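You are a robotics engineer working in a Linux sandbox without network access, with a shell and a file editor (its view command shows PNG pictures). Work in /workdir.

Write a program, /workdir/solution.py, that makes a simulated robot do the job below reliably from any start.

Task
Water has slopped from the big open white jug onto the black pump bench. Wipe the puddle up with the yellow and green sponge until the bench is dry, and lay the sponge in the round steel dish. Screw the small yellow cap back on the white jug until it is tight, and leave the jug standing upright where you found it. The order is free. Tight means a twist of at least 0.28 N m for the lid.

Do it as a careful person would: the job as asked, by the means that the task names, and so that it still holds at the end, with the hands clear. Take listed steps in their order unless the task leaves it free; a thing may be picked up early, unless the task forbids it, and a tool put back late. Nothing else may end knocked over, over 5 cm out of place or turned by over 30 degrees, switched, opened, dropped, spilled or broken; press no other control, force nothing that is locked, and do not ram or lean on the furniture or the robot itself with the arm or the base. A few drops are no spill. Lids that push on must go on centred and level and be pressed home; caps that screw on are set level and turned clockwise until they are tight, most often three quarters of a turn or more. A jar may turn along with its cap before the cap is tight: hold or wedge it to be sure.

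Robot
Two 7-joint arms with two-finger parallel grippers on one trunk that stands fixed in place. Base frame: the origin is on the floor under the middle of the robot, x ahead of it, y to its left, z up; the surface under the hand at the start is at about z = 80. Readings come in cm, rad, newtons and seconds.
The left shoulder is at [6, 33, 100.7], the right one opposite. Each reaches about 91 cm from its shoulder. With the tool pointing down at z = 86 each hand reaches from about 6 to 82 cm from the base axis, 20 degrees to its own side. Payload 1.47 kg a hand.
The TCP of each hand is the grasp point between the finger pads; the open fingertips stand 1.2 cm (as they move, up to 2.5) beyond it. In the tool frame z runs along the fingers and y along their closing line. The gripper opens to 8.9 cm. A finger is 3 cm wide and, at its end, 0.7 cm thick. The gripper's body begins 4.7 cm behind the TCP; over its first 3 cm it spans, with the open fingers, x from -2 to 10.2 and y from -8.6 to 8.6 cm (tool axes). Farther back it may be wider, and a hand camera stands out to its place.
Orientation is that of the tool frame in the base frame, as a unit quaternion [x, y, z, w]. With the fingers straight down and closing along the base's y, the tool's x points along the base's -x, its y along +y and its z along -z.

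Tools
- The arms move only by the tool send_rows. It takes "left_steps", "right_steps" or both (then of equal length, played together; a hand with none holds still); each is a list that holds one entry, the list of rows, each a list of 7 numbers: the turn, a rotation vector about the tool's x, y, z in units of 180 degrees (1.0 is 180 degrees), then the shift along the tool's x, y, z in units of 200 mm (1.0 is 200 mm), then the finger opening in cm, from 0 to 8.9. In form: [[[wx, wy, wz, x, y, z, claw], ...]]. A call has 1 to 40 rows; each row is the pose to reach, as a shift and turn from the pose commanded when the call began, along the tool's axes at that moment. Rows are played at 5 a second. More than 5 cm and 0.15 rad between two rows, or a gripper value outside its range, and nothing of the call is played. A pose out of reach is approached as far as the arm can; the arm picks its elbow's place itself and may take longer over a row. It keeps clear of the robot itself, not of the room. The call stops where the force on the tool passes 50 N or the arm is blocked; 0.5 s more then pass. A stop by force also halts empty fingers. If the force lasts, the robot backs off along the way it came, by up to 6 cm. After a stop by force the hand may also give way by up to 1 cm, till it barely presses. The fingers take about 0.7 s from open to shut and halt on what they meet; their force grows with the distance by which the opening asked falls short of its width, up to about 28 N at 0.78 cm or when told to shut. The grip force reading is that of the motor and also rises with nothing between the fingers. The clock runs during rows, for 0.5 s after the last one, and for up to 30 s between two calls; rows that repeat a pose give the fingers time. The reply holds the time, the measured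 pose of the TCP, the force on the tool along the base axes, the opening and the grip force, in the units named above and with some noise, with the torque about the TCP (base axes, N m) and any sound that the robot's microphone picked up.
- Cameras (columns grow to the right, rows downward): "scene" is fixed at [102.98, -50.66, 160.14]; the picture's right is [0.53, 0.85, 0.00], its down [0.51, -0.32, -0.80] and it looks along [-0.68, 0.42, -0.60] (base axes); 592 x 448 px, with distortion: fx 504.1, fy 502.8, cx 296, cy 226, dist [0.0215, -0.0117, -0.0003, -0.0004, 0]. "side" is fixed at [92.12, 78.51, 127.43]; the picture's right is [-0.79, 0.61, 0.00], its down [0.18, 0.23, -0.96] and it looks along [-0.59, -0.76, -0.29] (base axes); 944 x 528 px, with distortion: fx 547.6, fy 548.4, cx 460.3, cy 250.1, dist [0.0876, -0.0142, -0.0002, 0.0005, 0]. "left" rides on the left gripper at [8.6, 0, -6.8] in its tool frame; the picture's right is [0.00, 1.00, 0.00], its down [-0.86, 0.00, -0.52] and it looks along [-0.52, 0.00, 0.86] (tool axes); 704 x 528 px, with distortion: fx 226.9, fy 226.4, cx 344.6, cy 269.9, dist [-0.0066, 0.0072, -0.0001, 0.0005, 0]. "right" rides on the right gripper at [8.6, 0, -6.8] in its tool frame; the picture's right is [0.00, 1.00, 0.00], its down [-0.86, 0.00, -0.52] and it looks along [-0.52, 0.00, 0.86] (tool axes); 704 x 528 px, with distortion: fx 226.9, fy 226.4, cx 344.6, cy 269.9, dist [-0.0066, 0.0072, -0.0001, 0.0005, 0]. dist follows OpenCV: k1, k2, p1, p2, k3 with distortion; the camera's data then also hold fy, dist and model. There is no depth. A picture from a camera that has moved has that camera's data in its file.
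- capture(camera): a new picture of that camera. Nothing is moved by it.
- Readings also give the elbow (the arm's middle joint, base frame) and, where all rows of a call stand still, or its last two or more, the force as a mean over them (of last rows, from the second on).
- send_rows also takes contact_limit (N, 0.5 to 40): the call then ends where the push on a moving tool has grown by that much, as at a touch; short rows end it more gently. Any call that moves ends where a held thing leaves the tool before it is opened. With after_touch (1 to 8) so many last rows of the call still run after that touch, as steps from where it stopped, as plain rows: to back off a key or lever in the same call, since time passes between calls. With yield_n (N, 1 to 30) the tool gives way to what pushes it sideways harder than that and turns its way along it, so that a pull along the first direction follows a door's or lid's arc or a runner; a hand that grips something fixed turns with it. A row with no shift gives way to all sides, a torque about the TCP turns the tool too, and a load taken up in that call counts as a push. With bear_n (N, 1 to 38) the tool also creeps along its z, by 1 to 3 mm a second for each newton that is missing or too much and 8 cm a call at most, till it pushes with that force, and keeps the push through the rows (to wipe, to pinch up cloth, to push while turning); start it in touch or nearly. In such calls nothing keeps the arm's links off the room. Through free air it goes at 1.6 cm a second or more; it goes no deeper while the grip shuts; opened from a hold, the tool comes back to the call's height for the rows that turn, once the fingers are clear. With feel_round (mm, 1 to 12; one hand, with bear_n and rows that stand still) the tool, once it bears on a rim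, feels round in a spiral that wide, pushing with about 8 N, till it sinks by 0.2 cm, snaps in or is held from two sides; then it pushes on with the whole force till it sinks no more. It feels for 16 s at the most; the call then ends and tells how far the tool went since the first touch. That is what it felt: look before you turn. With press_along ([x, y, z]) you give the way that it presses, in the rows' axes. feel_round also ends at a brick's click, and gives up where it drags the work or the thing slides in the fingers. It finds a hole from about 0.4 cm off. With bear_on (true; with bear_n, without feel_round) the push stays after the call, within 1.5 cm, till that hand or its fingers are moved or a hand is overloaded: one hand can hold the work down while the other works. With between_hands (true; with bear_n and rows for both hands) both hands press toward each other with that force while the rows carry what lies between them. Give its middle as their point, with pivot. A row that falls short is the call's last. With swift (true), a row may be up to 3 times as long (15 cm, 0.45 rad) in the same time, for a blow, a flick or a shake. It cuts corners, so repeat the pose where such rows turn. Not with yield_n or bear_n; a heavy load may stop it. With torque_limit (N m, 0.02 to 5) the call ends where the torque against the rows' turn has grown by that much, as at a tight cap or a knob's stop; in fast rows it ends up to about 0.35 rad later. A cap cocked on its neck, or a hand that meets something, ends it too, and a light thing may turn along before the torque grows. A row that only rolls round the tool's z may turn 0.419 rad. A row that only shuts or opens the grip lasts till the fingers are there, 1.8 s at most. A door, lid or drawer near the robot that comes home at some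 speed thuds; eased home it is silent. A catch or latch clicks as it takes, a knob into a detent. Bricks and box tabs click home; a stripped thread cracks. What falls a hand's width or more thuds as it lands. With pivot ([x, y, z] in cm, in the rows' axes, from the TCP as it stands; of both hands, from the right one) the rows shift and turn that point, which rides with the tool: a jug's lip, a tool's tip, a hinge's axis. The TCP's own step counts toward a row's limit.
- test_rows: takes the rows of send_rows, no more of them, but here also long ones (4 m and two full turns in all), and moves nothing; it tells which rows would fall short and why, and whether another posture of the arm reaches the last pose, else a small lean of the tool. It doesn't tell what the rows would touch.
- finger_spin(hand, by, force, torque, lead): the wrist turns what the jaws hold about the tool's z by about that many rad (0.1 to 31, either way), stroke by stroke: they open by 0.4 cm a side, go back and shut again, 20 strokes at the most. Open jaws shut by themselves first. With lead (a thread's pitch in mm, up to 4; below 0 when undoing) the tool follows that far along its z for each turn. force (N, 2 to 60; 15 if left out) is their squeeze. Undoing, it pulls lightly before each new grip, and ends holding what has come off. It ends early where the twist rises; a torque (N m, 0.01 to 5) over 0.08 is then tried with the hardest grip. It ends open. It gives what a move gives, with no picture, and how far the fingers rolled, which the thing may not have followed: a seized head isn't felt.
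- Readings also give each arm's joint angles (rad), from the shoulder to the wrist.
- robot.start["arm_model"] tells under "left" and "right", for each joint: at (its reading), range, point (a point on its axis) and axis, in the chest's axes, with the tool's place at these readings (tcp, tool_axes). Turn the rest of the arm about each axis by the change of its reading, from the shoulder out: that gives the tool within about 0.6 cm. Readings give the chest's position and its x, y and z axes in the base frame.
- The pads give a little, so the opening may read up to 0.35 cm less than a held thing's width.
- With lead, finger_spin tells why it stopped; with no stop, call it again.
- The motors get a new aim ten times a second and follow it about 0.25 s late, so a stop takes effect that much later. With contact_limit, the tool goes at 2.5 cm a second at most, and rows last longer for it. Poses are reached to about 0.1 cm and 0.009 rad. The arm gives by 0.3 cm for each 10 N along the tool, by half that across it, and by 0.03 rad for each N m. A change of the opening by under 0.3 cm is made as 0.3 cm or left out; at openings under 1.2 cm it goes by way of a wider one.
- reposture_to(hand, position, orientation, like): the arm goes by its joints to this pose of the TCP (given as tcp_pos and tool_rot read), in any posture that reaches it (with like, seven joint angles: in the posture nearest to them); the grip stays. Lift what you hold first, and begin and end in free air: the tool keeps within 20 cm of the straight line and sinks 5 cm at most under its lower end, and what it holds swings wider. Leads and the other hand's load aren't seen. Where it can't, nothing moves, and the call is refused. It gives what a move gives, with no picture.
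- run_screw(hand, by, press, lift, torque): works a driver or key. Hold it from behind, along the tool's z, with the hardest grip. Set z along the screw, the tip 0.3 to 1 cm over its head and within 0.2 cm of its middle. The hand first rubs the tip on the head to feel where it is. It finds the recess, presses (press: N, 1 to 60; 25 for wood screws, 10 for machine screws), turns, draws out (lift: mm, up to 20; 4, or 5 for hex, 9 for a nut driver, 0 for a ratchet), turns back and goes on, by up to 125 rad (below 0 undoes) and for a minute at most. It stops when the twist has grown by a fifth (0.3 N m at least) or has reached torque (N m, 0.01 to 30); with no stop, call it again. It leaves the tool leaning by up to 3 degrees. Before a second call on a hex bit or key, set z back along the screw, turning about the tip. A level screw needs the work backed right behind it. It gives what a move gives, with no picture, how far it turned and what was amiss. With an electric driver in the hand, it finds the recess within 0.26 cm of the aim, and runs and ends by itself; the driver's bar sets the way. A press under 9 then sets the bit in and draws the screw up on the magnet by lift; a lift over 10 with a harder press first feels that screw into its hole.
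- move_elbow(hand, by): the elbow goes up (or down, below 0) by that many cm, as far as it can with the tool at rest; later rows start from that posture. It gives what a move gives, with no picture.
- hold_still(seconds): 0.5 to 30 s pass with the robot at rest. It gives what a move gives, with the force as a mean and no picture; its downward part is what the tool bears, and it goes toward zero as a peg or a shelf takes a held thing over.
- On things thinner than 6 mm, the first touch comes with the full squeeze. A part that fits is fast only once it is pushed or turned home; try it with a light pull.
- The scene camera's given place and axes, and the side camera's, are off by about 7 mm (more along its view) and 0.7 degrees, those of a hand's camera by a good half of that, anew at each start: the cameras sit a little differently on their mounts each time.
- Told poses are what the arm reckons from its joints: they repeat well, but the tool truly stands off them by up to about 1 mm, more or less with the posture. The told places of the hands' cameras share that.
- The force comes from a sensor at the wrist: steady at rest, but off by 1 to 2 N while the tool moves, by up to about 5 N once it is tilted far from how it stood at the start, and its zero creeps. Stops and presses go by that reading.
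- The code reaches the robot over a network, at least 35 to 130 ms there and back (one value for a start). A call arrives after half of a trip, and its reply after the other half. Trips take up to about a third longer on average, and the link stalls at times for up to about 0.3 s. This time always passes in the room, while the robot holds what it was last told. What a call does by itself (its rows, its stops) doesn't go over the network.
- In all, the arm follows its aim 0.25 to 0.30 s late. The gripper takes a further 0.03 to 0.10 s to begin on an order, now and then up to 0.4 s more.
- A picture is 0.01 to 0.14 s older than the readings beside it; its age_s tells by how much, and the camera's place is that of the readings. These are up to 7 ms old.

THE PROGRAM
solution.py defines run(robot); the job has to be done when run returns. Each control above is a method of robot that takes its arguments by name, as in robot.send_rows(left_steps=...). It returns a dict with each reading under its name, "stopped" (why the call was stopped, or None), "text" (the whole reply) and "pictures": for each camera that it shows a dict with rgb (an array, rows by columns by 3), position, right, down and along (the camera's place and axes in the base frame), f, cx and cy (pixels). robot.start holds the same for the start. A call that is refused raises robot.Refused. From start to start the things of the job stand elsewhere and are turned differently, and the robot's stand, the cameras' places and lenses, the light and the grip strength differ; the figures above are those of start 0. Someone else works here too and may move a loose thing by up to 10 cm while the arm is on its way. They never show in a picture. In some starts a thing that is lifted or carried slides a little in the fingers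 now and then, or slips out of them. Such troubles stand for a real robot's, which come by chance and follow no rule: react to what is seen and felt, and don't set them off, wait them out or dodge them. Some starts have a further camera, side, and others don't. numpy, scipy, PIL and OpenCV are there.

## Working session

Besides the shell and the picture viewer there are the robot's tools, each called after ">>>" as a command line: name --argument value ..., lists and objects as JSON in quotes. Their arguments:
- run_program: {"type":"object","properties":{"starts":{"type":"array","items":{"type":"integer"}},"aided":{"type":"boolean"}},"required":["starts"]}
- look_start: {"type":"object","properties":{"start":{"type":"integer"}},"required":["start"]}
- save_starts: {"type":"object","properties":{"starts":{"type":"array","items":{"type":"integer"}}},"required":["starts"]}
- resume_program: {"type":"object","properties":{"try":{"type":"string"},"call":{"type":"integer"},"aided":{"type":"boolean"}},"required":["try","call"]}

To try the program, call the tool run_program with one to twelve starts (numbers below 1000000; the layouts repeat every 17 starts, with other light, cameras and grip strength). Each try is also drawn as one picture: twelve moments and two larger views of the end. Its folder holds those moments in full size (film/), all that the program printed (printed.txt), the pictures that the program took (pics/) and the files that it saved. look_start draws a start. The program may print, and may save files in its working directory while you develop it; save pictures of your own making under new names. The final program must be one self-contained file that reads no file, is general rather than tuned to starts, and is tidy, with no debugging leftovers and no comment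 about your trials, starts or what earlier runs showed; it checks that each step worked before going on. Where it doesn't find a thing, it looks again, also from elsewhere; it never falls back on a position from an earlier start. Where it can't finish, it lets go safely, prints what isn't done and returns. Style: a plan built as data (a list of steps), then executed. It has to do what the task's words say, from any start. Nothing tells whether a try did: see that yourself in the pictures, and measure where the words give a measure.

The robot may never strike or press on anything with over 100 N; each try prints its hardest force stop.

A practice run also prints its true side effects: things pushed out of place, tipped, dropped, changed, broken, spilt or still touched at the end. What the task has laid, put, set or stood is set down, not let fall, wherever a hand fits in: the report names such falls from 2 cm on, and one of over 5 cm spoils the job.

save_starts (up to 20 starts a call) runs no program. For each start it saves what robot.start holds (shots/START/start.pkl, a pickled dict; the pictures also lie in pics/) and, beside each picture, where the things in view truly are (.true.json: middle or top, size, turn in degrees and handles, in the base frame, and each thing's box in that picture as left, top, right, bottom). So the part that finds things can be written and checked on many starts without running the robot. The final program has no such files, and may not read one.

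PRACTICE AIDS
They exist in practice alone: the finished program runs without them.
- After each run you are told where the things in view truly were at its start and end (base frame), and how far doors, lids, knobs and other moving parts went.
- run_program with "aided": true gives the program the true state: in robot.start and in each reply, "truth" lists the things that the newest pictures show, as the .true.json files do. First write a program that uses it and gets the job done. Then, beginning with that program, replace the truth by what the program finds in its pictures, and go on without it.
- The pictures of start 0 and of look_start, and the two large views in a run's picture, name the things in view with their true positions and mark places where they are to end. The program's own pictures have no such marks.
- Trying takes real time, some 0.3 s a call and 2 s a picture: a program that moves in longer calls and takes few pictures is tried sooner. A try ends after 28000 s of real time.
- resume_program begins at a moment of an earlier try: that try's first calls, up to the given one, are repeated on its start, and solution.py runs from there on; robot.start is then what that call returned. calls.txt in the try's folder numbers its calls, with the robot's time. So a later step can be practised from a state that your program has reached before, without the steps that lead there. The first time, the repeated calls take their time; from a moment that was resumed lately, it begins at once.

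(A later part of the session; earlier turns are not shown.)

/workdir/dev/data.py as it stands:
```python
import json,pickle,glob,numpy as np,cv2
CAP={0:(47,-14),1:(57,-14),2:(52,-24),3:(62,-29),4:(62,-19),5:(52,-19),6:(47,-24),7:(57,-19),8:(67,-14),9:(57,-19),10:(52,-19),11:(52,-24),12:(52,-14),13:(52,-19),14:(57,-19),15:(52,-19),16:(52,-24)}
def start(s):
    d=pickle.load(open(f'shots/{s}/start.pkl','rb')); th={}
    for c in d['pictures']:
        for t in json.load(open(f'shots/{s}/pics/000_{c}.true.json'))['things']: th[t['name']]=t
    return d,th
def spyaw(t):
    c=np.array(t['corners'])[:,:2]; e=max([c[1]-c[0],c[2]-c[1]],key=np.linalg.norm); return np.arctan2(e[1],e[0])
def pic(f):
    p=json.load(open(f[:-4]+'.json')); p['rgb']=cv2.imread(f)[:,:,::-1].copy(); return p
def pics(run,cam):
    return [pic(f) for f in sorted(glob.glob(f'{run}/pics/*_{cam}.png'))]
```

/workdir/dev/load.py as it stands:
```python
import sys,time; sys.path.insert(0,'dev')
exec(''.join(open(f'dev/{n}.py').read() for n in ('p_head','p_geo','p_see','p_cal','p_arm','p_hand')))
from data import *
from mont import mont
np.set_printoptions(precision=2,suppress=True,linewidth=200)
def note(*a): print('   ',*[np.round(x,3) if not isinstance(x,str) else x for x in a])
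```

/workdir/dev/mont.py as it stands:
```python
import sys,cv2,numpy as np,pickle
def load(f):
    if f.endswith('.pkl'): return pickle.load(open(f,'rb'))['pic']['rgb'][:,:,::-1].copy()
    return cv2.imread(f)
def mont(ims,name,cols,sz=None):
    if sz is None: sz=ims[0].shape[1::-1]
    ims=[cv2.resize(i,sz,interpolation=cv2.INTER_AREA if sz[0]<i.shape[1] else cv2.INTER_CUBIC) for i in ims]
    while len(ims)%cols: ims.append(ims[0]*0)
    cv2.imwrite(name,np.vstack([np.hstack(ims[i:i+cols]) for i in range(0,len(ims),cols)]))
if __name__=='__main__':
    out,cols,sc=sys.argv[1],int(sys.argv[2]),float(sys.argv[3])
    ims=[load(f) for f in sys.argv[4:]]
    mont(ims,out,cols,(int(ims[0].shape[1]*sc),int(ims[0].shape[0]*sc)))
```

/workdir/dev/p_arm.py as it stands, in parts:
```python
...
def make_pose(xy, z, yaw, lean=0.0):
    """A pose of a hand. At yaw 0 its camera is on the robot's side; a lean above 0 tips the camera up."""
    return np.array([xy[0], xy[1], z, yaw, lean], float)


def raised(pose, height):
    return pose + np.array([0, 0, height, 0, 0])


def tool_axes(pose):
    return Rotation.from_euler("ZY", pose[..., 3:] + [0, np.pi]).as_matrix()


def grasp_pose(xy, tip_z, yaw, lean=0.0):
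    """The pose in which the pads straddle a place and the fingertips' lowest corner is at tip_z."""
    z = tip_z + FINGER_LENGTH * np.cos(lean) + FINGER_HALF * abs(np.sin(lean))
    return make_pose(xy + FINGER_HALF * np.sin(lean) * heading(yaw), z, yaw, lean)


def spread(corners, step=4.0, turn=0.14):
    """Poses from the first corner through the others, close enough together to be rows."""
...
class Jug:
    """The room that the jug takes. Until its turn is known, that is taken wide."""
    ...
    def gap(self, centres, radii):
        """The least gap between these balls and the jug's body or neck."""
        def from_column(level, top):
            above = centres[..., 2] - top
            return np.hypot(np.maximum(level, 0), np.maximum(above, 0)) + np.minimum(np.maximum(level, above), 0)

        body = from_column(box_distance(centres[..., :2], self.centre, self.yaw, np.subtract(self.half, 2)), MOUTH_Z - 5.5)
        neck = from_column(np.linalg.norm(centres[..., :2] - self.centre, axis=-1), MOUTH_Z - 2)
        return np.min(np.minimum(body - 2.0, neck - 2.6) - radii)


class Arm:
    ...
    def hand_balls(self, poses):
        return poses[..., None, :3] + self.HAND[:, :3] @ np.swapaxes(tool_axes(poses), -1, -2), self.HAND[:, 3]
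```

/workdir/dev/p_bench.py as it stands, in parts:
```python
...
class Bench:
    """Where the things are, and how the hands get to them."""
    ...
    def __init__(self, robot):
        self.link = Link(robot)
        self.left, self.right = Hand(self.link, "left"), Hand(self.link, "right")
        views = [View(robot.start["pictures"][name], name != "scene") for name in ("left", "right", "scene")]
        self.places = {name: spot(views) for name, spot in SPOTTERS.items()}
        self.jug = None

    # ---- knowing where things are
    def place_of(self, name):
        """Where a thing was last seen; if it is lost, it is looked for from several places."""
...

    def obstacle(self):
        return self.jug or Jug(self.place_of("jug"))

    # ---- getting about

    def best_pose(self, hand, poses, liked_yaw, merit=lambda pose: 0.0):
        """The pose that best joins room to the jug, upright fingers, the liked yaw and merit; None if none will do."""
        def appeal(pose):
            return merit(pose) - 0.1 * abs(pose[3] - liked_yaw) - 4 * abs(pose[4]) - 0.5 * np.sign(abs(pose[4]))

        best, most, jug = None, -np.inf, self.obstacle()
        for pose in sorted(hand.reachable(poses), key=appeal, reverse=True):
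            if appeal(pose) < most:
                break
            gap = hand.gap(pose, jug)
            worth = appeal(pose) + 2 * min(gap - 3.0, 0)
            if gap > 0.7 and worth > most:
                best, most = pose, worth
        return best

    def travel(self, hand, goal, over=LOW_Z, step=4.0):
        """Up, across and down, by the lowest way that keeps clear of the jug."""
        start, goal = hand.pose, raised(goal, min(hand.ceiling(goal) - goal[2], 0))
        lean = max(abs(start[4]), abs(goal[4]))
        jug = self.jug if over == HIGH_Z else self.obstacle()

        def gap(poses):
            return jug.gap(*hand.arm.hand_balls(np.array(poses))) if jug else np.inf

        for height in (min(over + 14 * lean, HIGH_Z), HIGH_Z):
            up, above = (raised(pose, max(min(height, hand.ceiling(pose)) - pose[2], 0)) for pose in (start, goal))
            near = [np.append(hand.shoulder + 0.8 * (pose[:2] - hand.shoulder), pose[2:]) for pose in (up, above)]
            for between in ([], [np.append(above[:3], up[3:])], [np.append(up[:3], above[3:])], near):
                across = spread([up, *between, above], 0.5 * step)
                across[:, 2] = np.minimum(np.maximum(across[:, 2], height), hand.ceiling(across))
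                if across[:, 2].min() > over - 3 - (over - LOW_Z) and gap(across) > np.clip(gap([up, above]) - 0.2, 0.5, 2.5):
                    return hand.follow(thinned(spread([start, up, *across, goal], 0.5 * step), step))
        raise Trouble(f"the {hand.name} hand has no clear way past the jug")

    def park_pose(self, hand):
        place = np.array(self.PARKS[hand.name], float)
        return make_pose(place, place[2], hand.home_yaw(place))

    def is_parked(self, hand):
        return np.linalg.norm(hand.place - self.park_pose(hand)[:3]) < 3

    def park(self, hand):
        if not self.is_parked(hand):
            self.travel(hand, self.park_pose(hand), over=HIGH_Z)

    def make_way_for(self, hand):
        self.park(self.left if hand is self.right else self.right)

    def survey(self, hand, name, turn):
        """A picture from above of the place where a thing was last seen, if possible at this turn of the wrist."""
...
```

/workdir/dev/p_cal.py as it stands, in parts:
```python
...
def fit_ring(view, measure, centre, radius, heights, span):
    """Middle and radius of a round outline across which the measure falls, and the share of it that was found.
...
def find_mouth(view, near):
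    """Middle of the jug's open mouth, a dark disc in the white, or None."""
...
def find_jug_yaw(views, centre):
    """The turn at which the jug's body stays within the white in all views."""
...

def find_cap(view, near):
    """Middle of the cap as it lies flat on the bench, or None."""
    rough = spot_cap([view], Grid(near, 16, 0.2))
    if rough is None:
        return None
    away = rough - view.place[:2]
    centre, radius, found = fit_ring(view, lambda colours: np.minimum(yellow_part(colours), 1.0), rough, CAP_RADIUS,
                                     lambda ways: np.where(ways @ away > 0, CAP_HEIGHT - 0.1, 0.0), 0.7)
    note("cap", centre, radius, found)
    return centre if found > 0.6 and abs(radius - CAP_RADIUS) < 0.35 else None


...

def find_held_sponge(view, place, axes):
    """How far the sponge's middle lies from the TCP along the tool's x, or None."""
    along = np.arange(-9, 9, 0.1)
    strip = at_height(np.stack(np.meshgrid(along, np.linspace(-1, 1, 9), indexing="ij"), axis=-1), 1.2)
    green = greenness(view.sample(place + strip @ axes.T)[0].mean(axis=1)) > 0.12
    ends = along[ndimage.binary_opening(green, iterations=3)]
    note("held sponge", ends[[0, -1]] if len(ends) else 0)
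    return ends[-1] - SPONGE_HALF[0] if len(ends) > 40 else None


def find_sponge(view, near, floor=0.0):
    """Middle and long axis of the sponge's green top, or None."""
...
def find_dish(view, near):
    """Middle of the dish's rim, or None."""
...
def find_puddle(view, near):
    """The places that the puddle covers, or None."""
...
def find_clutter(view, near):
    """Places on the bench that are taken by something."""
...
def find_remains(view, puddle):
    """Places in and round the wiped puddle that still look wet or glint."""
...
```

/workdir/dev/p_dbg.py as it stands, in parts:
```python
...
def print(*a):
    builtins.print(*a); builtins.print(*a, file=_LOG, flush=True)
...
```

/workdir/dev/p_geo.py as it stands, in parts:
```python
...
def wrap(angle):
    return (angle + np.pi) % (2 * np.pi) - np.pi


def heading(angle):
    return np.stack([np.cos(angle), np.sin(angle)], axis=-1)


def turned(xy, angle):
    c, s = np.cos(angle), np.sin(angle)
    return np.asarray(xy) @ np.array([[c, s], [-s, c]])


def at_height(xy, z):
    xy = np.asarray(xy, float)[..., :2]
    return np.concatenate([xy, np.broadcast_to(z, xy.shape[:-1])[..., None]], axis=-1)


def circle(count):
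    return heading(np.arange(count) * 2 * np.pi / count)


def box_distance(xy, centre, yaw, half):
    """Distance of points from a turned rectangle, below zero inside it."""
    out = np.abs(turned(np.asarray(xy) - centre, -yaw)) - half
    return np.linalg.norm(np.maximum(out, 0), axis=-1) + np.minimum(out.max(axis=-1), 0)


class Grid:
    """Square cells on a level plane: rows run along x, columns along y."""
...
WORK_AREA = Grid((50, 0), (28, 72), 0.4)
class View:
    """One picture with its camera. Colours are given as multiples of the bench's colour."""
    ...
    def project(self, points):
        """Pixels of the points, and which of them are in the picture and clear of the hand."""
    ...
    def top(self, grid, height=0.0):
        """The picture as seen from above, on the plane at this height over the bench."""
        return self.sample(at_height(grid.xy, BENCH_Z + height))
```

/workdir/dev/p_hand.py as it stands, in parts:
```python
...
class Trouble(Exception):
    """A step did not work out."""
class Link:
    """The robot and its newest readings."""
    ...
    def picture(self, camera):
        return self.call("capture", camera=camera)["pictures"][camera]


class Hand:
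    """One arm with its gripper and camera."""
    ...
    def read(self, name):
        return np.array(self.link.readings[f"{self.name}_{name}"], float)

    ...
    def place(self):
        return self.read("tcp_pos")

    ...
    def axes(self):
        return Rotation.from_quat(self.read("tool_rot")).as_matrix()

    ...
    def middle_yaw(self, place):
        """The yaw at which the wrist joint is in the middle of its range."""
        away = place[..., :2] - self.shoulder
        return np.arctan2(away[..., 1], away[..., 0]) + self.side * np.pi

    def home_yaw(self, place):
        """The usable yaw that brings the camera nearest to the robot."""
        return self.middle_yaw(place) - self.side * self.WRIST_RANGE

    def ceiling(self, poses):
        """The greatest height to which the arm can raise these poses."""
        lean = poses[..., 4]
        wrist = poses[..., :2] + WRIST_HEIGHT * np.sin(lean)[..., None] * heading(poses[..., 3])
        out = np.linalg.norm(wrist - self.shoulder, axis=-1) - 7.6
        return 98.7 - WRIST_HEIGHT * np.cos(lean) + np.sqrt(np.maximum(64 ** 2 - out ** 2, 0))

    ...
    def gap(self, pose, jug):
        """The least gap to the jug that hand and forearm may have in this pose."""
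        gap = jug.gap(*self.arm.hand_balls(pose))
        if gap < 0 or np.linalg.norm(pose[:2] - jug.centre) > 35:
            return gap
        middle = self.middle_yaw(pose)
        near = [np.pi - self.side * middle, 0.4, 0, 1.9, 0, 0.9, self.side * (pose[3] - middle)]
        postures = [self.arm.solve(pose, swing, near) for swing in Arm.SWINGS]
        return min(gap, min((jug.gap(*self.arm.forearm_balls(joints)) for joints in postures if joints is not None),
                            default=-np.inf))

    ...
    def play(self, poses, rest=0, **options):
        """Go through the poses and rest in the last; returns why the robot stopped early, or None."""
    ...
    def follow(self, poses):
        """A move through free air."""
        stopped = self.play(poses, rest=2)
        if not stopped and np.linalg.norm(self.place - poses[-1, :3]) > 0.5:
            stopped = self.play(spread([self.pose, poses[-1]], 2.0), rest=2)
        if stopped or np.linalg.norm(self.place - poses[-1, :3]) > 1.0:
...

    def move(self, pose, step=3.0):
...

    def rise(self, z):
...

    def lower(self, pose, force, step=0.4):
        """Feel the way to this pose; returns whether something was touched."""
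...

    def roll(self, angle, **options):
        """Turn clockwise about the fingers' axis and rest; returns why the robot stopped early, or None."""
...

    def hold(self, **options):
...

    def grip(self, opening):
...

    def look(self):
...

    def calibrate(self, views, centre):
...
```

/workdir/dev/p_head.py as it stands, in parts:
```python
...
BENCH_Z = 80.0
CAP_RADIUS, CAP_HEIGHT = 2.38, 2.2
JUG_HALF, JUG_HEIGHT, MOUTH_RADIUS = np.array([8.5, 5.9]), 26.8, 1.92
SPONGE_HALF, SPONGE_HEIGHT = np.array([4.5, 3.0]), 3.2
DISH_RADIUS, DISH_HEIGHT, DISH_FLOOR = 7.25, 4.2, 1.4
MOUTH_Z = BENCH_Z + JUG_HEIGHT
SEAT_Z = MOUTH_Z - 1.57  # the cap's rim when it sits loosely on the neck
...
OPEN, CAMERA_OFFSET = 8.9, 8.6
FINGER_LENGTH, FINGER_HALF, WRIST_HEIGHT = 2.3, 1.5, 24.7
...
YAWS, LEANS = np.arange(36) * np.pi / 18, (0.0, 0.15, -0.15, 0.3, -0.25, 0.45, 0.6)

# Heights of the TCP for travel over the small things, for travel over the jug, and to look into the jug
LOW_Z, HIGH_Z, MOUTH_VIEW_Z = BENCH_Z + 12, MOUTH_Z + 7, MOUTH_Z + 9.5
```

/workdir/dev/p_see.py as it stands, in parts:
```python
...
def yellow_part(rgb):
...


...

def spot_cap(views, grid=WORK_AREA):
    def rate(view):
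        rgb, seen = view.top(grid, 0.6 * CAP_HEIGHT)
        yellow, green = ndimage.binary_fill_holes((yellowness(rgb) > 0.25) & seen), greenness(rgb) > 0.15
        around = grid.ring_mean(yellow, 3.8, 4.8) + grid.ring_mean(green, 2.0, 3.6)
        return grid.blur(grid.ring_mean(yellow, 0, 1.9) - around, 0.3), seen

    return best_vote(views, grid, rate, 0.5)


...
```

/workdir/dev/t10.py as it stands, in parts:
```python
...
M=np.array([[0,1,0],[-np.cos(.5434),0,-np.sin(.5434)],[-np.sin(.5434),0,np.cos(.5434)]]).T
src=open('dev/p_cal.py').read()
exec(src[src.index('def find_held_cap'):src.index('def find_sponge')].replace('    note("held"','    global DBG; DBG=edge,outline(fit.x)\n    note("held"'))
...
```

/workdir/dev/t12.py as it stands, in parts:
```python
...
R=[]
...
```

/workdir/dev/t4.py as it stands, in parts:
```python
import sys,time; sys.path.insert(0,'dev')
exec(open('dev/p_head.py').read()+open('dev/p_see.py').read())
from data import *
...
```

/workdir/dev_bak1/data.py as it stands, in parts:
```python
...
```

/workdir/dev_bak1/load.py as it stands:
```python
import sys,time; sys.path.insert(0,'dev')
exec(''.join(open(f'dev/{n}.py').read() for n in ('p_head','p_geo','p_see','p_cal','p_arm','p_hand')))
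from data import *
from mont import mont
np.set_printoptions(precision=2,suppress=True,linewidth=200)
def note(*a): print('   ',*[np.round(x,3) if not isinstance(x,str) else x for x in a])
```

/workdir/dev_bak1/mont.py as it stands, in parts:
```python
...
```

```bash
cd /workdir; python - <<'E'
import re
def sub(f,a,b):
    s=open(f).read(); assert a in s,(f,a); open(f,'w').write(s.replace(a,b))
sub('dev/p_hand.py',"if gap < 0 or np.linalg.norm(pose[:2] - jug.centre) > 35:","if not 0 < gap < 25:")
sub('dev/p_arm.py','''        body = from_column(box''','''        if self.centre is None:
            return np.inf
        body = from_column(box''')
sub('dev/p_bench.py','''        self.jug = None
''','''        self.jug = Jug(self.places["jug"])
''')
sub('dev/p_bench.py','''    def obstacle(self):
        return self.jug or Jug(self.place_of("jug"))

''','')
sub('dev/p_bench.py','best, most, jug = None, -np.inf, self.obstacle()','best, most = None, -np.inf')
sub('dev/p_bench.py','hand.gap(pose, jug)','hand.gap(pose, self.jug)')
s=open('dev/p_bench.py').read()
a=s.index('    def travel('); b=s.index('    def park_pose')
s=s[:a]+'''    def travel(self, hand, goal, over=LOW_Z, step=4.0):
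        """Up, across and down, by the lowest way that keeps clear of the jug."""
        def gap(poses):
            return self.jug.gap(*hand.arm.hand_balls(np.array(poses)))

        start, goal = hand.pose, raised(goal, min(hand.ceiling(goal) - goal[2], 0))
        for height in (min(over + 14 * max(abs(start[4]), abs(goal[4])), HIGH_Z), HIGH_Z):
            up, above = (raised(pose, max(min(height, hand.ceiling(pose)) - pose[2], 0)) for pose in (start, goal))
            drawn_in = [np.append(hand.shoulder + 0.8 * (pose[:2] - hand.shoulder), pose[2:]) for pose in (up, above)]
            for between in ([], [np.append(above[:3], up[3:])], [np.append(up[:3], above[3:])], drawn_in):
                across = spread([up, *between, above], step if min(up[2], above[2]) >= height else 0.7 * step)
                across[:, 2] = np.minimum(np.maximum(across[:, 2], height), hand.ceiling(across))
                if across[:, 2].min() > LOW_Z - 3.5 and gap(across) > np.clip(gap([up, above]) - 0.2, 0.5, 2.5):
                    return hand.follow(spread([start, up, *across, goal], step + 0.5))
        raise Trouble(f"the {hand.name} hand has no clear way past the jug")

'''+s[b:]
open('dev/p_bench.py','w').write(s)

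# close-up measuring
s=open('dev/p_cal.py').read()
a=s.index('def find_cap('); b=s.index('def find_held_sponge')
s=s[:a]+'''def find_cap(view, near, rim_z=BENCH_Z):
    """Middle of the cap as it lies flat with its lower edge at this height, or None."""
    floor = rim_z - BENCH_Z
    rough = spot_cap([view], Grid(near, 16, 0.2), floor)
    if rough is None:
        return None
    away = rough - view.place[:2]
    centre, radius, found = fit_ring(view, lambda colours: np.minimum(yellow_part(colours), 1.0), rough, CAP_RADIUS,
                                     lambda ways: floor + (CAP_HEIGHT - 0.1) * (ways @ away > -CAP_RADIUS), 0.7)
    note("cap", centre, radius, found)
    return centre if found > 0.6 and abs(radius - CAP_RADIUS) < 0.35 else None


def find_held_cap(view, place, axes, lean):
    """Middle of the rim of the cap that was grasped at this lean, in the tool's axes; None if it isn't seen there."""
    grasp = grasp_pose(np.zeros(2), CAP_TIP_HEIGHT, 0.0, lean)
    usual = -grasp[:3] @ tool_axes(grasp)
    rims = np.concatenate([at_height(radius * circle(60), height) for radius, height in
                           ((CAP_RADIUS, 0.0), (CAP_RADIUS, CAP_HEIGHT - 0.15), (CAP_RADIUS - 0.15, CAP_HEIGHT))])

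    def outline(offset):
        return view.project(place + (rims @ tool_axes(grasp) + offset) @ axes.T)[0]

    middle, ways, along = outline(usual).mean(axis=0), circle(96), np.arange(15, 85, 0.25)
    ways = ways[np.abs(ways[:, 1]) > 0.6]
    spokes = (middle + along[:, None] * ways[:, None]).astype(np.float32)
    fall = ndimage.gaussian_filter1d(cv2.remap(yellow_part(view.rgb), spokes, None, cv2.INTER_LINEAR), 4, order=1)
    edge, normals = middle + ways * along[fall.argmin(axis=1), None], circle(180).T
    fit = least_squares(lambda offset: (edge @ normals - (outline(offset) @ normals).max(axis=0)).max(axis=1),
                        usual, loss="soft_l1", f_scale=0.4)
    # The outline tells the distance least well, so a small surprise along the line of sight is left out.
    sight = fit.x - (view.place - place) @ axes
    offset = fit.x - sight / sight[2] * np.clip(fit.x[2] - usual[2], -0.12, 0.12)
    note("held", fit.x - usual, offset - usual, np.median(np.abs(fit.fun)))
    return offset if np.median(np.abs(fit.fun)) < 1.5 else None


'''+s[b:]
open('dev/p_cal.py','w').write(s)
sub('dev/p_see.py','''def spot_cap(views, grid=WORK_AREA):
    def rate(view):
        rgb, seen = view.top(grid, 0.6 * CAP_HEIGHT)''','''def spot_cap(views, grid=WORK_AREA, floor=0.0):
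    def rate(view):
        rgb, seen = view.top(grid, floor + 0.6 * CAP_HEIGHT)''')
sub('dev/p_head.py','''# Heights of the TCP''','''# Heights of the fingertips over the bench at a grasp
CAP_TIP_HEIGHT, SPONGE_TIP_HEIGHT = 0.45, 0.9

# Heights of the TCP''')
E
cat > dev/p_cap.py <<'E'


# ---------------------------------------------------------------- capping the jug

class Capping:
    """The right hand's work."""

    WIDE, PUSH = 7.0, 12.0
    # Twists in N m: one that shows the cap has seated, the least that counts as tight, and the aim
    SEATED, ENOUGH, AIM = 0.1, 0.32, 0.39

    def __init__(self, bench):
        self.bench, self.hand = bench, bench.right
        self.views, self.mouths = {}, {}
        self.mouth = self.source = None
        self.lean = self.turned = 0.0
        self.approaches = 0
        self.on_neck = self.tight = False

    def knows_jug(self):
        return self.mouth is not None

    def holds_cap(self):
        return self.hand.opening == 0 and abs(self.hand.read("gripper_width") - 2 * CAP_RADIUS) < 0.35

    def cap_offset(self):
        offset = find_held_cap(self.hand.look(), self.hand.place, self.hand.axes, self.lean)
        if offset is None:
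            raise Trouble("the cap is not to be seen in the fingers")
        return offset

    def look_into_jug(self, turn):
        """Find the mouth with the camera straight above it."""
        bench, hand = self.bench, self.hand
        for _ in range(3):
            near = bench.place_of("jug")
            if bench.jug.centre is None or np.linalg.norm(near - bench.jug.centre) > 1.5:
                bench.jug = Jug(near)
            yaw = hand.middle_yaw(near) + turn
            bench.travel(hand, make_pose(near + CAMERA_OFFSET * heading(yaw), MOUTH_VIEW_Z, yaw), over=HIGH_Z)
            view = self.views[turn] = View(bench.link.picture(hand.name), on_hand=True)
            mouth = bench.found("jug", find_mouth(view, near))
            if np.linalg.norm(view.place[:2] - mouth) < 1.5:
                return mouth
        raise Trouble("the jug does not stay in one place")

    def measure_jug(self):
        """Look from two opposite sides, so that the camera's errors cancel; one look does if nothing has changed."""
        bench, hand = self.bench, self.hand
        before, self.mouths, self.mouth = self.mouths, {}, None
        bench.make_way_for(hand)
        for turn in sorted((np.pi / 2, -np.pi / 2), key=lambda turn: abs(hand.middle_yaw(hand.place) + turn - hand.pose[3])):
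            self.mouths[turn] = self.look_into_jug(turn)
            if len(before) == 2 and np.linalg.norm(self.mouths[turn] - before[turn]) < 0.12:
                self.mouths = {side: mouth + self.mouths[turn] - before[turn] for side, mouth in before.items()}
                break
        if np.linalg.norm(np.subtract(*self.mouths.values())) > 2.5:
            self.mouths = {}
            raise Trouble("the jug was moved between two looks")
        self.mouth = bench.found("jug", np.mean(list(self.mouths.values()), axis=0))
        bench.jug = Jug(self.mouth, find_jug_yaw(self.views.values(), self.mouth), JUG_HALF)
        note("jug", self.mouth, np.degrees(bench.jug.yaw))

    def grasp_for(self, cap, clutter, turn):
        """The best pose in which to take the cap, with room for the fingers and the camera."""
        clutter = clutter[np.linalg.norm(clutter - cap, axis=1) > CAP_RADIUS + 1.0]

        def room(pose):
            local = turned(clutter - cap, -pose[3])
            fingers = box_distance(np.abs(local), [0, 4.2], 0.0, [1.6, 0.8]).min(initial=1.5)
            camera = box_distance(local, [-8.0, 0], 0.0, [3.5, 3.0]).min(initial=0.0)
            return 3 * fingers + 8 * camera * max(-pose[4], 0)

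        poses = [grasp_pose(cap, BENCH_Z + CAP_TIP_HEIGHT, yaw, lean) for yaw in YAWS for lean in LEANS]
        grasp = self.bench.best_pose(self.hand, poses, self.hand.middle_yaw(cap) + turn, room)
        if grasp is None:
            raise Trouble("the cap is out of reach")
        note("cap grasp", grasp, room(grasp) / 3, self.hand.gap(grasp, self.bench.jug))
        return grasp

    def pick_cap(self):
        bench, hand = self.bench, self.hand
        # Each new approach comes from another side, as a lamp may glare in the cap.
        turn, self.approaches = wrap(np.pi / 2 - 1.2 * self.approaches), self.approaches + 1
        hand.opening = self.WIDE
        high = bench.survey(hand, "cap", turn)
        cap = bench.found("cap", find_cap(high, bench.places["cap"]))
        for _ in range(3):
            grasp = self.grasp_for(cap, find_clutter(high, cap), turn)
            bench.travel(hand, raised(grasp, 6.5))
            low = hand.look()
            hand.calibrate([*self.views.values(), high, low], cap)
            aim, cap = cap, bench.found("cap", find_cap(low, cap))
            if np.linalg.norm(cap - aim) < 1.5:
                break
        else:
            raise Trouble("the cap does not stay in one place")
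        grasp[:2] += cap - aim
        hand.move(raised(grasp, 3))
        if hand.lower(grasp, 5) or hand.place[2] > grasp[2] + 0.5:
            raise Trouble("the hand met something on the way down to the cap")
        hand.grip(0.0)
        note("width", hand.read("gripper_width"), hand.read("gripper_force"), hand.place, hand.read("joint angles"))
        if not self.holds_cap():
            hand.grip(self.WIDE)
            raise Trouble("the fingers did not close on the cap")
        self.source, self.lean, bench.places["cap"] = grasp, grasp[4], None
        hand.rise(LOW_Z)

    def seat_cap(self):
        """Lower the held cap over the mouth, and feel for the neck if it lands on its edge."""
        hand = self.hand
        level = make_pose(self.mouth, 0.0, hand.pose[3], self.lean)

        def with_rim_at(z, offset):
            return raised(level, z) - np.append(tool_axes(level) @ offset, [0, 0])

        hand.move(make_pose(self.mouth, hand.place[2], *level[3:]), 4.0)
        hand.move(with_rim_at(MOUTH_Z + 2.0, self.cap_offset()))
        offset = self.cap_offset()
        hand.move(with_rim_at(MOUTH_Z + 0.6, offset))
        touched = hand.lower(with_rim_at(SEAT_Z - 0.6, offset), 4, step=0.25)
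        note("set", touched, hand.place + hand.axes @ offset, hand.read("contact_force"), hand.read("moment"))
        if touched and (hand.place + hand.axes @ offset)[2] > SEAT_Z + 0.4:
            stopped = hand.hold(bear_n=8, feel_round=5, press_along=(-hand.axes[2]).tolist())
            note("felt", hand.place + hand.axes @ offset, hand.read("contact_force"), hand.read("moment"))
        rim = hand.place + hand.axes @ offset
        if not touched or rim[2] > SEAT_Z + 0.4:
            self.mouths = {}
            raise Trouble("the cap did not go over the neck")
        self.mouth = rim[:2]

    def above_neck(self):
        """The pose with the fingers upright over the cap on the neck, and the whole turn of the wrist ahead."""
        return grasp_pose(self.mouth, SEAT_Z + 6.5, self.hand.home_yaw(self.mouth))

    def cap_on_neck(self):
        """Look whether the cap is on the neck; returns its place or None."""
        self.hand.rise(self.above_neck()[2])
        self.bench.travel(self.hand, self.above_neck(), over=HIGH_Z)
        return find_cap(self.hand.look(), self.mouth, SEAT_Z)

    def set_cap(self):
        self.measure_jug()
        try:
            self.seat_cap()
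        except Trouble:
            if self.holds_cap():
                raise
        self.hand.grip(self.WIDE)
        self.turned = 0.0
        self.on_neck = self.cap_on_neck() is not None
        if not self.on_neck:
            raise Trouble("the cap is not on the neck")

    def regrip_cap(self):
        """Take the cap on the neck with upright fingers."""
        hand = self.hand
        for _ in range(3):
            cap = self.cap_on_neck()
            if cap is None:
                self.on_neck = False
                raise Trouble("the cap is not on the neck")
            note("on neck", cap, cap - self.mouth)
            if np.linalg.norm(cap - self.mouth) < 0.5:
                break
            self.mouth = cap
        grasp = grasp_pose(self.mouth, SEAT_Z + 0.3, hand.home_yaw(self.mouth))
        hand.move(raised(grasp, 2.5))
        if hand.lower(grasp, 5, step=0.5):
            raise Trouble("the hand met something on the way down to the cap")

    def twist_cap(self):
        """Turn the cap in short strokes, pressing so that the jug stays put; returns the twist reached."""
        hand = self.hand
        unloaded, twist, strained = hand.read("moment")[2], 0.0, 0.0
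        hand.grip(0.0)
        while twist < self.AIM and strained < 0.42:
            if not self.holds_cap():
                raise Trouble("the fingers are not on the cap")
            if hand.pose[3] < hand.middle_yaw(hand.place) - hand.WRIST_RANGE + 0.2:
                break
            angle = 0.3 if twist < self.SEATED else 0.07
            stopped = hand.roll(angle, bear_n=self.PUSH)
            if stopped:
                raise Trouble(f"the turn was stopped: {stopped}")
            self.turned += angle
            strained += angle if twist >= self.SEATED else 0.0
            twist = hand.read("moment")[2] - unloaded
            note("twist", self.turned, twist, hand.place, hand.read("contact_force"))
        return twist

    def screw_cap(self):
        hand = self.hand
        self.regrip_cap()
        try:
            twist = self.twist_cap()
            if twist >= self.SEATED and self.turned < 1.5:
                hand.roll(-self.turned - 0.3)
                self.turned = 0.0
                raise Trouble("the cap jammed askew, so it was turned back")
        finally:
            hand.grip(self.WIDE)
        hand.rise(MOUTH_VIEW_Z)
        if twist < self.ENOUGH:
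            raise Trouble("the cap is not tight yet")
        self.tight = find_cap(hand.look(), self.mouth, SEAT_Z) is not None
        if not self.tight:
            raise Trouble("the cap is not to be seen on the jug")

    def put_cap_back(self):
        self.bench.travel(self.hand, raised(self.source, 3))
        self.hand.lower(raised(self.source, -0.3), 4)
        self.hand.grip(self.WIDE)
E
cat > dev/p_wipe.py <<'E'


# ---------------------------------------------------------------- wiping

class Wiping:
    """The left hand's work."""

    SQUEEZE, PUSH = 4.6, 5.0
    TOUCH_Z = BENCH_Z + SPONGE_TIP_HEIGHT + FINGER_LENGTH

    def __init__(self, bench):
        self.bench, self.hand = bench, bench.left
        self.puddle = self.wet = self.clutter = self.source = None
        self.dry = self.laid = False

    def knows_puddle(self):
        return self.puddle is not None

    def sponge_offset(self):
        """How far along the tool's x the held sponge's middle lies, or None if the fingers are empty."""
        hand = self.hand
        return find_held_sponge(hand.look(), hand.place, hand.axes) if hand.opening == self.SQUEEZE else None

    def holds_sponge(self):
        return self.sponge_offset() is not None

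    def with_sponge_at(self, xy, z, yaw, offset):
        return make_pose(xy + offset * heading(yaw), z, yaw)

    def outline_puddle(self):
        bench, hand, views = self.bench, self.hand, []
        near = bench.place_of("puddle")
        bench.make_way_for(hand)
        for z, turn, aside in ((BENCH_Z + 30, 0.0, -6.0), (BENCH_Z + 18, 0.9, 2.0)):
            yaw = hand.home_yaw(near) + turn
            bench.travel(hand, make_pose(near + aside * heading(yaw), z, yaw))
            views.append(hand.look())
        hand.calibrate(views, near)
        puddle = find_puddle(views[-1], near)
        centre = bench.found("puddle", None if puddle is None else puddle.mean(axis=0))
        clutter, sponge = find_clutter(views[0], centre), bench.places["sponge"]
        clutter = clutter[cKDTree(puddle).query(clutter)[0] > 1.5]
        self.clutter = clutter if sponge is None else clutter[np.linalg.norm(clutter - sponge, axis=1) > 7]
        self.puddle = self.wet = puddle
        note("puddle", centre, len(puddle) * 0.04)

    def floor_at(self, place):
        dish = self.bench.places["dish"]
        return DISH_FLOOR if dish is not None and np.linalg.norm(place - dish) < DISH_RADIUS - 2 else 0.0

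    def grasp_for(self, sponge, along):
        """The upright pose in which to take the sponge across its width, or None."""
        tip_z = BENCH_Z + self.floor_at(sponge) + SPONGE_TIP_HEIGHT
        poses = [grasp_pose(sponge, tip_z, yaw) for yaw in (along, along + np.pi)]
        return self.bench.best_pose(self.hand, poses, self.hand.home_yaw(sponge))

    def slide_sponge(self, sponge, along, clutter):
        """Draw the sponge by its top, in the puddle's general direction, to where it can be grasped."""
        bench, hand = self.bench, self.hand
        clutter = clutter[box_distance(clutter, sponge, along, SPONGE_HALF) > 1.8]
        toward = np.arctan2(*(bench.place_of("puddle") - sponge)[::-1])
        shifts = [length * heading(toward + aside) for length in (4, 6, 8, 11, 14) for aside in np.linspace(-1.2, 1.2, 9)]

        def cost(shift):
            swept = box_distance(clutter, sponge + np.linspace(0.3, 1, 4)[:, None, None] * shift, along, SPONGE_HALF)
            return np.linalg.norm(shift) - shift @ heading(toward) / 4 - 3 * swept.min(initial=1.0)

        for shift in sorted(shifts, key=cost):
            if all(self.grasp_for(sponge + share * shift, along) is not None for share in (0.6, 1.0)):
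                break
        else:
            raise Trouble("there is no place to which to draw the sponge")
        poses = [grasp_pose(sponge, BENCH_Z + SPONGE_HEIGHT - 0.5, yaw, lean) for yaw in YAWS for lean in LEANS]
        press = bench.best_pose(hand, poses, hand.pose[3])
        if press is None:
            raise Trouble("the sponge is out of reach")
        note("slide", shift, press)
        hand.opening = 3.0
        bench.travel(hand, raised(press, 2.5))
        hand.lower(raised(press, -0.8), 4)
        hand.move(hand.pose + np.append(shift, [0, 0, 0]), 1.0)
        hand.rise(LOW_Z)
        bench.places["sponge"] = sponge + shift

    def pick_sponge(self):
        bench, hand = self.bench, self.hand
        hand.opening = OPEN
        view = bench.survey(hand, "sponge", -hand.WRIST_RANGE)
        for _ in range(5):
            near = bench.places["sponge"]
            sponge, along = find_sponge(view, near, self.floor_at(near)) or (None, None)
            grasp = self.grasp_for(bench.found("sponge", sponge), along)
            if grasp is None:
                self.slide_sponge(sponge, along, find_clutter(view, sponge))
                hand.opening = OPEN
                view = bench.survey(hand, "sponge", -hand.WRIST_RANGE)
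            elif np.all(np.abs(hand.pose - raised(grasp, 7)) < [1.5, 1.5, 1.5, 0.2, 0.1]):
                break
            else:
                bench.travel(hand, raised(grasp, 7), over=grasp[2] + 7)
                view = hand.look()
        else:
            raise Trouble("the sponge does not stay in one place")
        note("sponge grasp", grasp, hand.gap(grasp, bench.jug))
        hand.move(raised(grasp, 2.8))
        if hand.lower(grasp, 4) and hand.place[2] > grasp[2] + 1.0:
            raise Trouble("the fingers met something on the way down to the sponge")
        hand.grip(self.SQUEEZE)
        note("width", hand.read("gripper_width"), hand.read("gripper_force"), hand.place, hand.read("joint angles"))
        self.source, bench.places["sponge"] = grasp, None
        hand.rise(LOW_Z)

    def strokes(self, yaw):
        """Corners of a path that sweeps the sponge's long side over all that is wet, twice."""
        local = turned(self.wet, -yaw)
        middle, half = (local.max(axis=0) + local.min(axis=0)) / 2, np.ptp(local, axis=0) / 2
        half = np.maximum(half - [3.0, 0.0], [0.3, 2.5])
        return turned(middle + half * np.array(2 * [[-1, -1], [-1, 1], [1, 1], [1, -1]]), yaw)

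    def wipe(self):
        bench, hand = self.bench, self.hand
        centre = self.wet.mean(axis=0)

        def room(pose):
            half = np.abs(turned(self.wet - centre, -pose[3])).max(axis=0) + [1.5, 5.0]
            return box_distance(self.clutter, centre, pose[3], half).min(initial=2.0)

        pose = bench.best_pose(hand, [make_pose(centre, self.TOUCH_Z, yaw) for yaw in YAWS], hand.home_yaw(centre), room)
        if pose is None:
            raise Trouble("the puddle is out of reach")
        yaw, corners = pose[3], self.strokes(pose[3])
        note("wipe yaw", yaw, room(pose))
        bench.travel(hand, make_pose(corners[0], self.TOUCH_Z + 4, yaw), step=3.0)
        offset = self.sponge_offset()
        if offset is None:
            raise Trouble("the sponge is not in the fingers")
        hand.move(self.with_sponge_at(corners[0], self.TOUCH_Z + 2, yaw, offset))
        touched = hand.lower(self.with_sponge_at(corners[0], self.TOUCH_Z - 0.4, yaw, offset), 3, step=0.3)
        note("touch", touched, hand.place)
        for corner in corners[1:]:
            stroke = spread([hand.pose, self.with_sponge_at(corner, hand.place[2], yaw, offset)], 1.0)
            stopped = hand.play(stroke, bear_n=self.PUSH)
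            note("wipe", hand.place, hand.read("contact_force"))
            if stopped:
                raise Trouble(f"the stroke was stopped: {stopped}")
        bench.travel(hand, make_pose(self.puddle.mean(axis=0) + 5 * heading(yaw), BENCH_Z + 16, yaw), step=3.0)
        remains = find_remains(hand.look(), self.puddle)
        self.dry = len(remains) == 0
        if not self.dry:
            self.wet = remains
            raise Trouble("the bench is not dry yet")

    def lay_sponge(self):
        bench, hand = self.bench, self.hand
        dish = bench.place_of("dish")
        for z in (BENCH_Z + 24, BENCH_Z + 13, BENCH_Z + 13, BENCH_Z + 13):
            bench.travel(hand, make_pose(dish, z, hand.home_yaw(dish)), step=3.0)
            view = hand.look()
            aim, dish = dish, bench.found("dish", find_dish(view, dish))
            if z < BENCH_Z + 20 and np.linalg.norm(dish - aim) < 1.5:
                break
        else:
            raise Trouble("the dish does not stay in one place")
        offset, yaw = find_held_sponge(view, hand.place, hand.axes), hand.pose[3]
        if offset is None:
            raise Trouble("the sponge is not in the fingers")
        hand.move(self.with_sponge_at(dish, self.TOUCH_Z + DISH_HEIGHT + 1.5, yaw, offset))
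        touched = hand.lower(self.with_sponge_at(dish, self.TOUCH_Z + DISH_FLOOR - 0.5, yaw, offset), 2.5)
        note("dish touch", touched, hand.place)
        if hand.place[2] > self.TOUCH_Z + DISH_HEIGHT - 0.5:
            raise Trouble("the sponge met the dish's rim")
        hand.grip(7.5)
        hand.rise(BENCH_Z + 20)
        view = hand.look()
        sponge, _ = find_sponge(view, dish, DISH_FLOOR) or (None, None)
        self.laid = np.linalg.norm(bench.found("sponge", sponge) - bench.found("dish", find_dish(view, dish))) < 2.0
        if not self.laid:
            raise Trouble("the sponge does not lie in the middle of the dish")

    def put_sponge_back(self):
        self.bench.travel(self.hand, raised(self.source, 3), step=3.0)
        self.hand.lower(raised(self.source, -0.4), 2.5)
        self.hand.grip(7.5)
E
cat > dev/p_job.py <<'E'


# ---------------------------------------------------------------- the plan

@dataclass
class Step:
    """act is repeated until done holds, each time after the steps whose results it needs."""
    aim: str
    hand: Hand
    act: Callable[[], None]
    done: Callable[[], bool]
    needs: tuple = ()
    tries: int = 6


def build_plan(bench):
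    cap, wipe, left, right = Capping(bench), Wiping(bench), bench.left, bench.right
    measure_jug = Step("measure the jug", right, cap.measure_jug, cap.knows_jug)
    pick_cap = Step("pick up the cap", right, cap.pick_cap, cap.holds_cap, (measure_jug,), tries=8)
    set_cap = Step("set the cap on the neck", right, cap.set_cap, lambda: cap.on_neck, (pick_cap,))
    outline_puddle = Step("outline the puddle", left, wipe.outline_puddle, wipe.knows_puddle)
    pick_sponge = Step("pick up the sponge", left, wipe.pick_sponge, wipe.holds_sponge, tries=8)
    return [
        Step("screw the cap tight on the jug", right, cap.screw_cap, lambda: cap.tight, (set_cap,)),
        Step("free the right hand", right, cap.put_cap_back, lambda: not cap.holds_cap(), tries=2),
        Step("draw the right hand back", right, lambda: bench.park(right), lambda: bench.is_parked(right), tries=2),
        Step("wipe the bench dry", left, wipe.wipe, lambda: wipe.dry, (outline_puddle, pick_sponge)),
        Step("lay the sponge in the dish", left, wipe.lay_sponge, lambda: wipe.laid, (pick_sponge,)),
        Step("free the left hand", left, wipe.put_sponge_back, lambda: not wipe.holds_sponge(), tries=2),
        Step("draw the left hand back", left, lambda: bench.park(left), lambda: bench.is_parked(left), tries=2),
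    ]


def back_off(hand):
    """Straight up, clear of the bench or of the jug's neck."""
    try:
        hand.rise(max(LOW_Z, min(hand.place[2] + 8, HIGH_Z)))
    except Trouble as trouble:
        print(f"Could not back off: {trouble}.")


def carry_out(step):
    """Returns whether the step's result holds in the end."""
    while not step.done():
        if step.tries == 0 or not all(map(carry_out, step.needs)):
            return False
        step.tries -= 1
        note("==", step.aim, step.hand.link.readings["clock"])
        try:
            step.act()
        except Trouble as trouble:
            print(f"Trouble while trying to {step.aim}: {trouble}.")
            back_off(step.hand)
    return True


def run(robot):
    undone = [step.aim for step in build_plan(Bench(robot)) if not carry_out(step)]
    print(f"Not done: {'; '.join(undone)}." if undone else "The jug is capped, the bench dry and the sponge in the dish.")
E
cat > build.sh <<'E'
#!/bin/sh
cd /workdir/dev
P="p_head.py p_geo.py p_arm.py p_see.py p_cal.py p_hand.py p_bench.py p_cap.py p_wipe.py p_job.py"
if [ "$1" = final ]; then
  cat $P | grep -v '^ *note(' > ../solution.py
else
  cat $P p_dbg.py > ../solution.py
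fi
python -m py_compile ../solution.py && wc -l ../solution.py
E
sed -i "s/('p_head','p_geo','p_see','p_cal','p_arm','p_hand')/('p_head','p_geo','p_arm','p_see','p_cal','p_hand','p_bench','p_cap','p_wipe','p_job')/" dev/load.py
./build.sh
```

```text
1296 ../solution.py
```

```bash
cd /workdir; python - <<'E'
s=open('dev/p_job.py').read()
s=s.replace('''    return [
        Step("screw''','''    return [
        measure_jug,
        pick_cap,
        set_cap,
        Step("screw''').replace('''        Step("wipe the bench''','''        outline_puddle,
        pick_sponge,
        Step("wipe the bench''')
open('dev/p_job.py','w').write(s)
E
./build.sh
cat > dev/mock.py <<'E'
exec(open('dev/load.py').read())
def note(*a): pass
class Fake:
    class Refused(Exception): pass
def make(s):
    d,th=start(s); r=Fake(); r.start=d
    b=Bench.__new__(Bench); b.link=Link(r); b.left,b.right=Hand(b.link,'left'),Hand(b.link,'right')
    return b,th
class MH(Hand):
    pose=property(lambda self:self.p.copy()); place=property(lambda self:self.p[:3].copy())
    def follow(self,poses):
        allp=np.vstack([self.p,poses]); dp=np.diff(allp,axis=0)
        assert np.linalg.norm(dp[:,:3],axis=1).max()<5 and np.linalg.norm(dp[:,3:],axis=1).max()<.15
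        self.worst=min(self.worst,min(self.gap(p,self.true) for p in poses[::2]))
        self.rows+=len(poses); self.p=poses[-1].copy()
def mock(s):
    b,th=make(s)
    for n in ('left','right'):
        h=getattr(b,n); p=h.pose; h.__class__=MH; h.p=p; h.worst=99; h.rows=0
    return b,th
E
cat > dev/t19.py <<'E'
exec(open('dev/mock.py').read())
rng=np.random.default_rng(int(sys.argv[1])); N=int(sys.argv[2])
for s in range(17):
  for k in range(N):
    b,th=mock(s); J=th['water jug']; jug=np.array(J['centre'][:2]); jy=np.radians(J['yaw']); cap=np.array(CAP[s],float); sp=np.array(th['sponge']['centre'][:2]); al=spyaw(th['sponge'])
    what='-'
    if N>1:
        sh=heading(rng.uniform(0,7))*rng.uniform(5,10); what=rng.choice(['jug','cap','cap','sp'])
        if what=='jug': jug=jug+sh
        if what=='cap': cap=cap+sh
        if what=='sp': sp=sp+sh
        if box_distance(cap,jug,jy,JUG_HALF)<3.4 or box_distance(sp,jug,jy,JUG_HALF)<6: continue
    b.jug=Jug(jug,jy,JUG_HALF); R,L=b.right,b.left; R.true=L.true=b.jug; b.places=dict(cap=cap,jug=jug,sponge=sp,dish=np.array(th['steel parts dish']['centre'][:2]))
    C=Capping(b); W=Wiping(b); t=time.time(); msg=''
    def view(turn):
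        yaw=R.middle_yaw(jug)+turn; b.travel(R,make_pose(jug+8.6*heading(yaw),MOUTH_VIEW_Z,yaw),over=HIGH_Z)
    R.look=L.look=lambda:None
    try:
        b.make_way_for(R); view(np.pi/2); view(-np.pi/2); b.survey(R,'cap',np.pi/2)
        g=C.grasp_for(cap,np.zeros((0,2)),np.pi/2); b.travel(R,raised(g,6.5)); R.move(g); R.rise(LOW_Z); view(np.pi/2*np.sign(g[3]-R.middle_yaw(g)))
        msg+='cap turn %.2f lean %.2f gap %.1f viewz %.1f'%(g[3]-R.middle_yaw(g),g[4],R.gap(g,b.jug),R.p[2])
        b.survey(L,'sponge',-2.75); g=W.grasp_for(sp,al)
        if g is None: msg+=' SLIDE'
        else: b.travel(L,raised(g,7),over=g[2]+7); L.move(g)
    except Trouble as e: msg+=' TROUBLE '+str(e)
    if N==1 or 'TROUBLE' in msg or min(R.worst,L.worst)<1.5: print(s,what,cap,jug,msg,'worst %.1f %.1f rows %d %d t %.1f'%(R.worst,L.worst,R.rows,L.rows,time.time()-t))
E
python dev/t19.py 0 1; python dev/t19.py 1 12
```

```text
1301 ../solution.py
0 - [ 47. -14.] [ 49.3 -43.8] cap turn 1.49 lean 0.00 gap 12.5 viewz 116.3 worst 5.2 35.8 rows 97 36 t 0.2
1 - [ 57. -14.] [ 47.  -31.3] cap turn 1.56 lean -0.15 gap 3.7 viewz 116.3 worst 3.7 12.2 rows 88 33 t 0.4
2 - [ 52. -24.] [ 43.7 -45.7] cap turn 1.55 lean 0.00 gap 3.0 viewz 116.3 worst 3.0 7.3 rows 96 42 t 0.3
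3 - [ 62. -29.] [ 51.3 -43.4] cap turn 1.50 lean -0.15 gap 4.0 viewz 116.3 worst 4.0 10.6 rows 92 30 t 0.4
4 - [ 62. -19.] [ 51.7 -30. ] cap turn 1.49 lean -0.25 gap 3.1 viewz 116.3 worst 3.1 4.1 rows 89 40 t 0.4
5 - [ 52. -19.] [ 45. -51.] cap turn 1.62 lean 0.00 gap 13.4 viewz 116.3 worst 5.3 25.0 rows 104 38 t 0.2
6 - [ 47. -24.] [ 42.  -39.3] cap turn 1.52 lean -0.25 gap 3.2 viewz 116.3 worst 3.2 3.4 rows 92 46 t 0.5
7 - [ 57. -19.] [ 47.  -44.3] cap turn 1.65 lean 0.00 gap 6.7 viewz 116.3 worst 5.3 19.1 rows 98 48 t 0.3
8 - [ 67. -14.] [ 53.1 -31.8] cap turn 1.61 lean -0.15 gap 4.1 viewz 116.3 SLIDE worst 4.1 15.1 rows 92 24 t 0.4
9 - [ 57. -19.] [ 49.  -49.6] cap turn 1.65 lean 0.00 gap 11.3 viewz 116.3 worst 5.1 22.7 rows 101 49 t 0.2
10 - [ 52. -19.] [ 48.1 -50.6] cap turn 1.62 lean 0.00 gap 13.0 viewz 116.3 worst 5.3 22.2 rows 103 41 t 0.2
11 - [ 52. -24.] [ 47.4 -56.5] cap turn 1.55 lean 0.00 gap 15.5 viewz 116.3 worst 5.5 20.3 rows 103 34 t 0.2
12 - [ 52. -14.] [ 49.9 -42.7] cap turn 1.53 lean 0.00 gap 8.9 viewz 116.3 worst 5.1 9.8 rows 97 37 t 0.2
13 - [ 52. -19.] [ 44.7 -35.2] cap turn 1.62 lean -0.25 gap 4.6 viewz 116.3 worst 4.3 8.8 rows 88 40 t 0.6
14 - [ 57. -19.] [ 48.6 -43.4] cap turn 1.65 lean 0.00 gap 5.1 viewz 116.3 worst 5.1 10.7 rows 96 32 t 0.2
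15 - [ 52. -19.] [ 41.4 -53.2] cap turn 1.62 lean 0.00 gap 14.4 viewz 116.3 worst 5.3 27.4 rows 105 39 t 0.2
16 - [ 52. -24.] [ 41.6 -38.8] cap turn 1.54 lean -0.25 gap 3.3 viewz 116.3 worst 3.3 8.0 rows 92 38 t 0.7
4 sp [ 62. -19.] [ 51.7 -30. ] cap turn 1.49 lean -0.25 gap 3.1 viewz 116.3 worst 3.1 1.5 rows 89 43 t 0.4
8 jug [ 67. -14.] [ 57.71 -26.8 ]  TROUBLE the right hand has no clear way past the jug worst 5.5 36.4 rows 34 8 t 0.2
```

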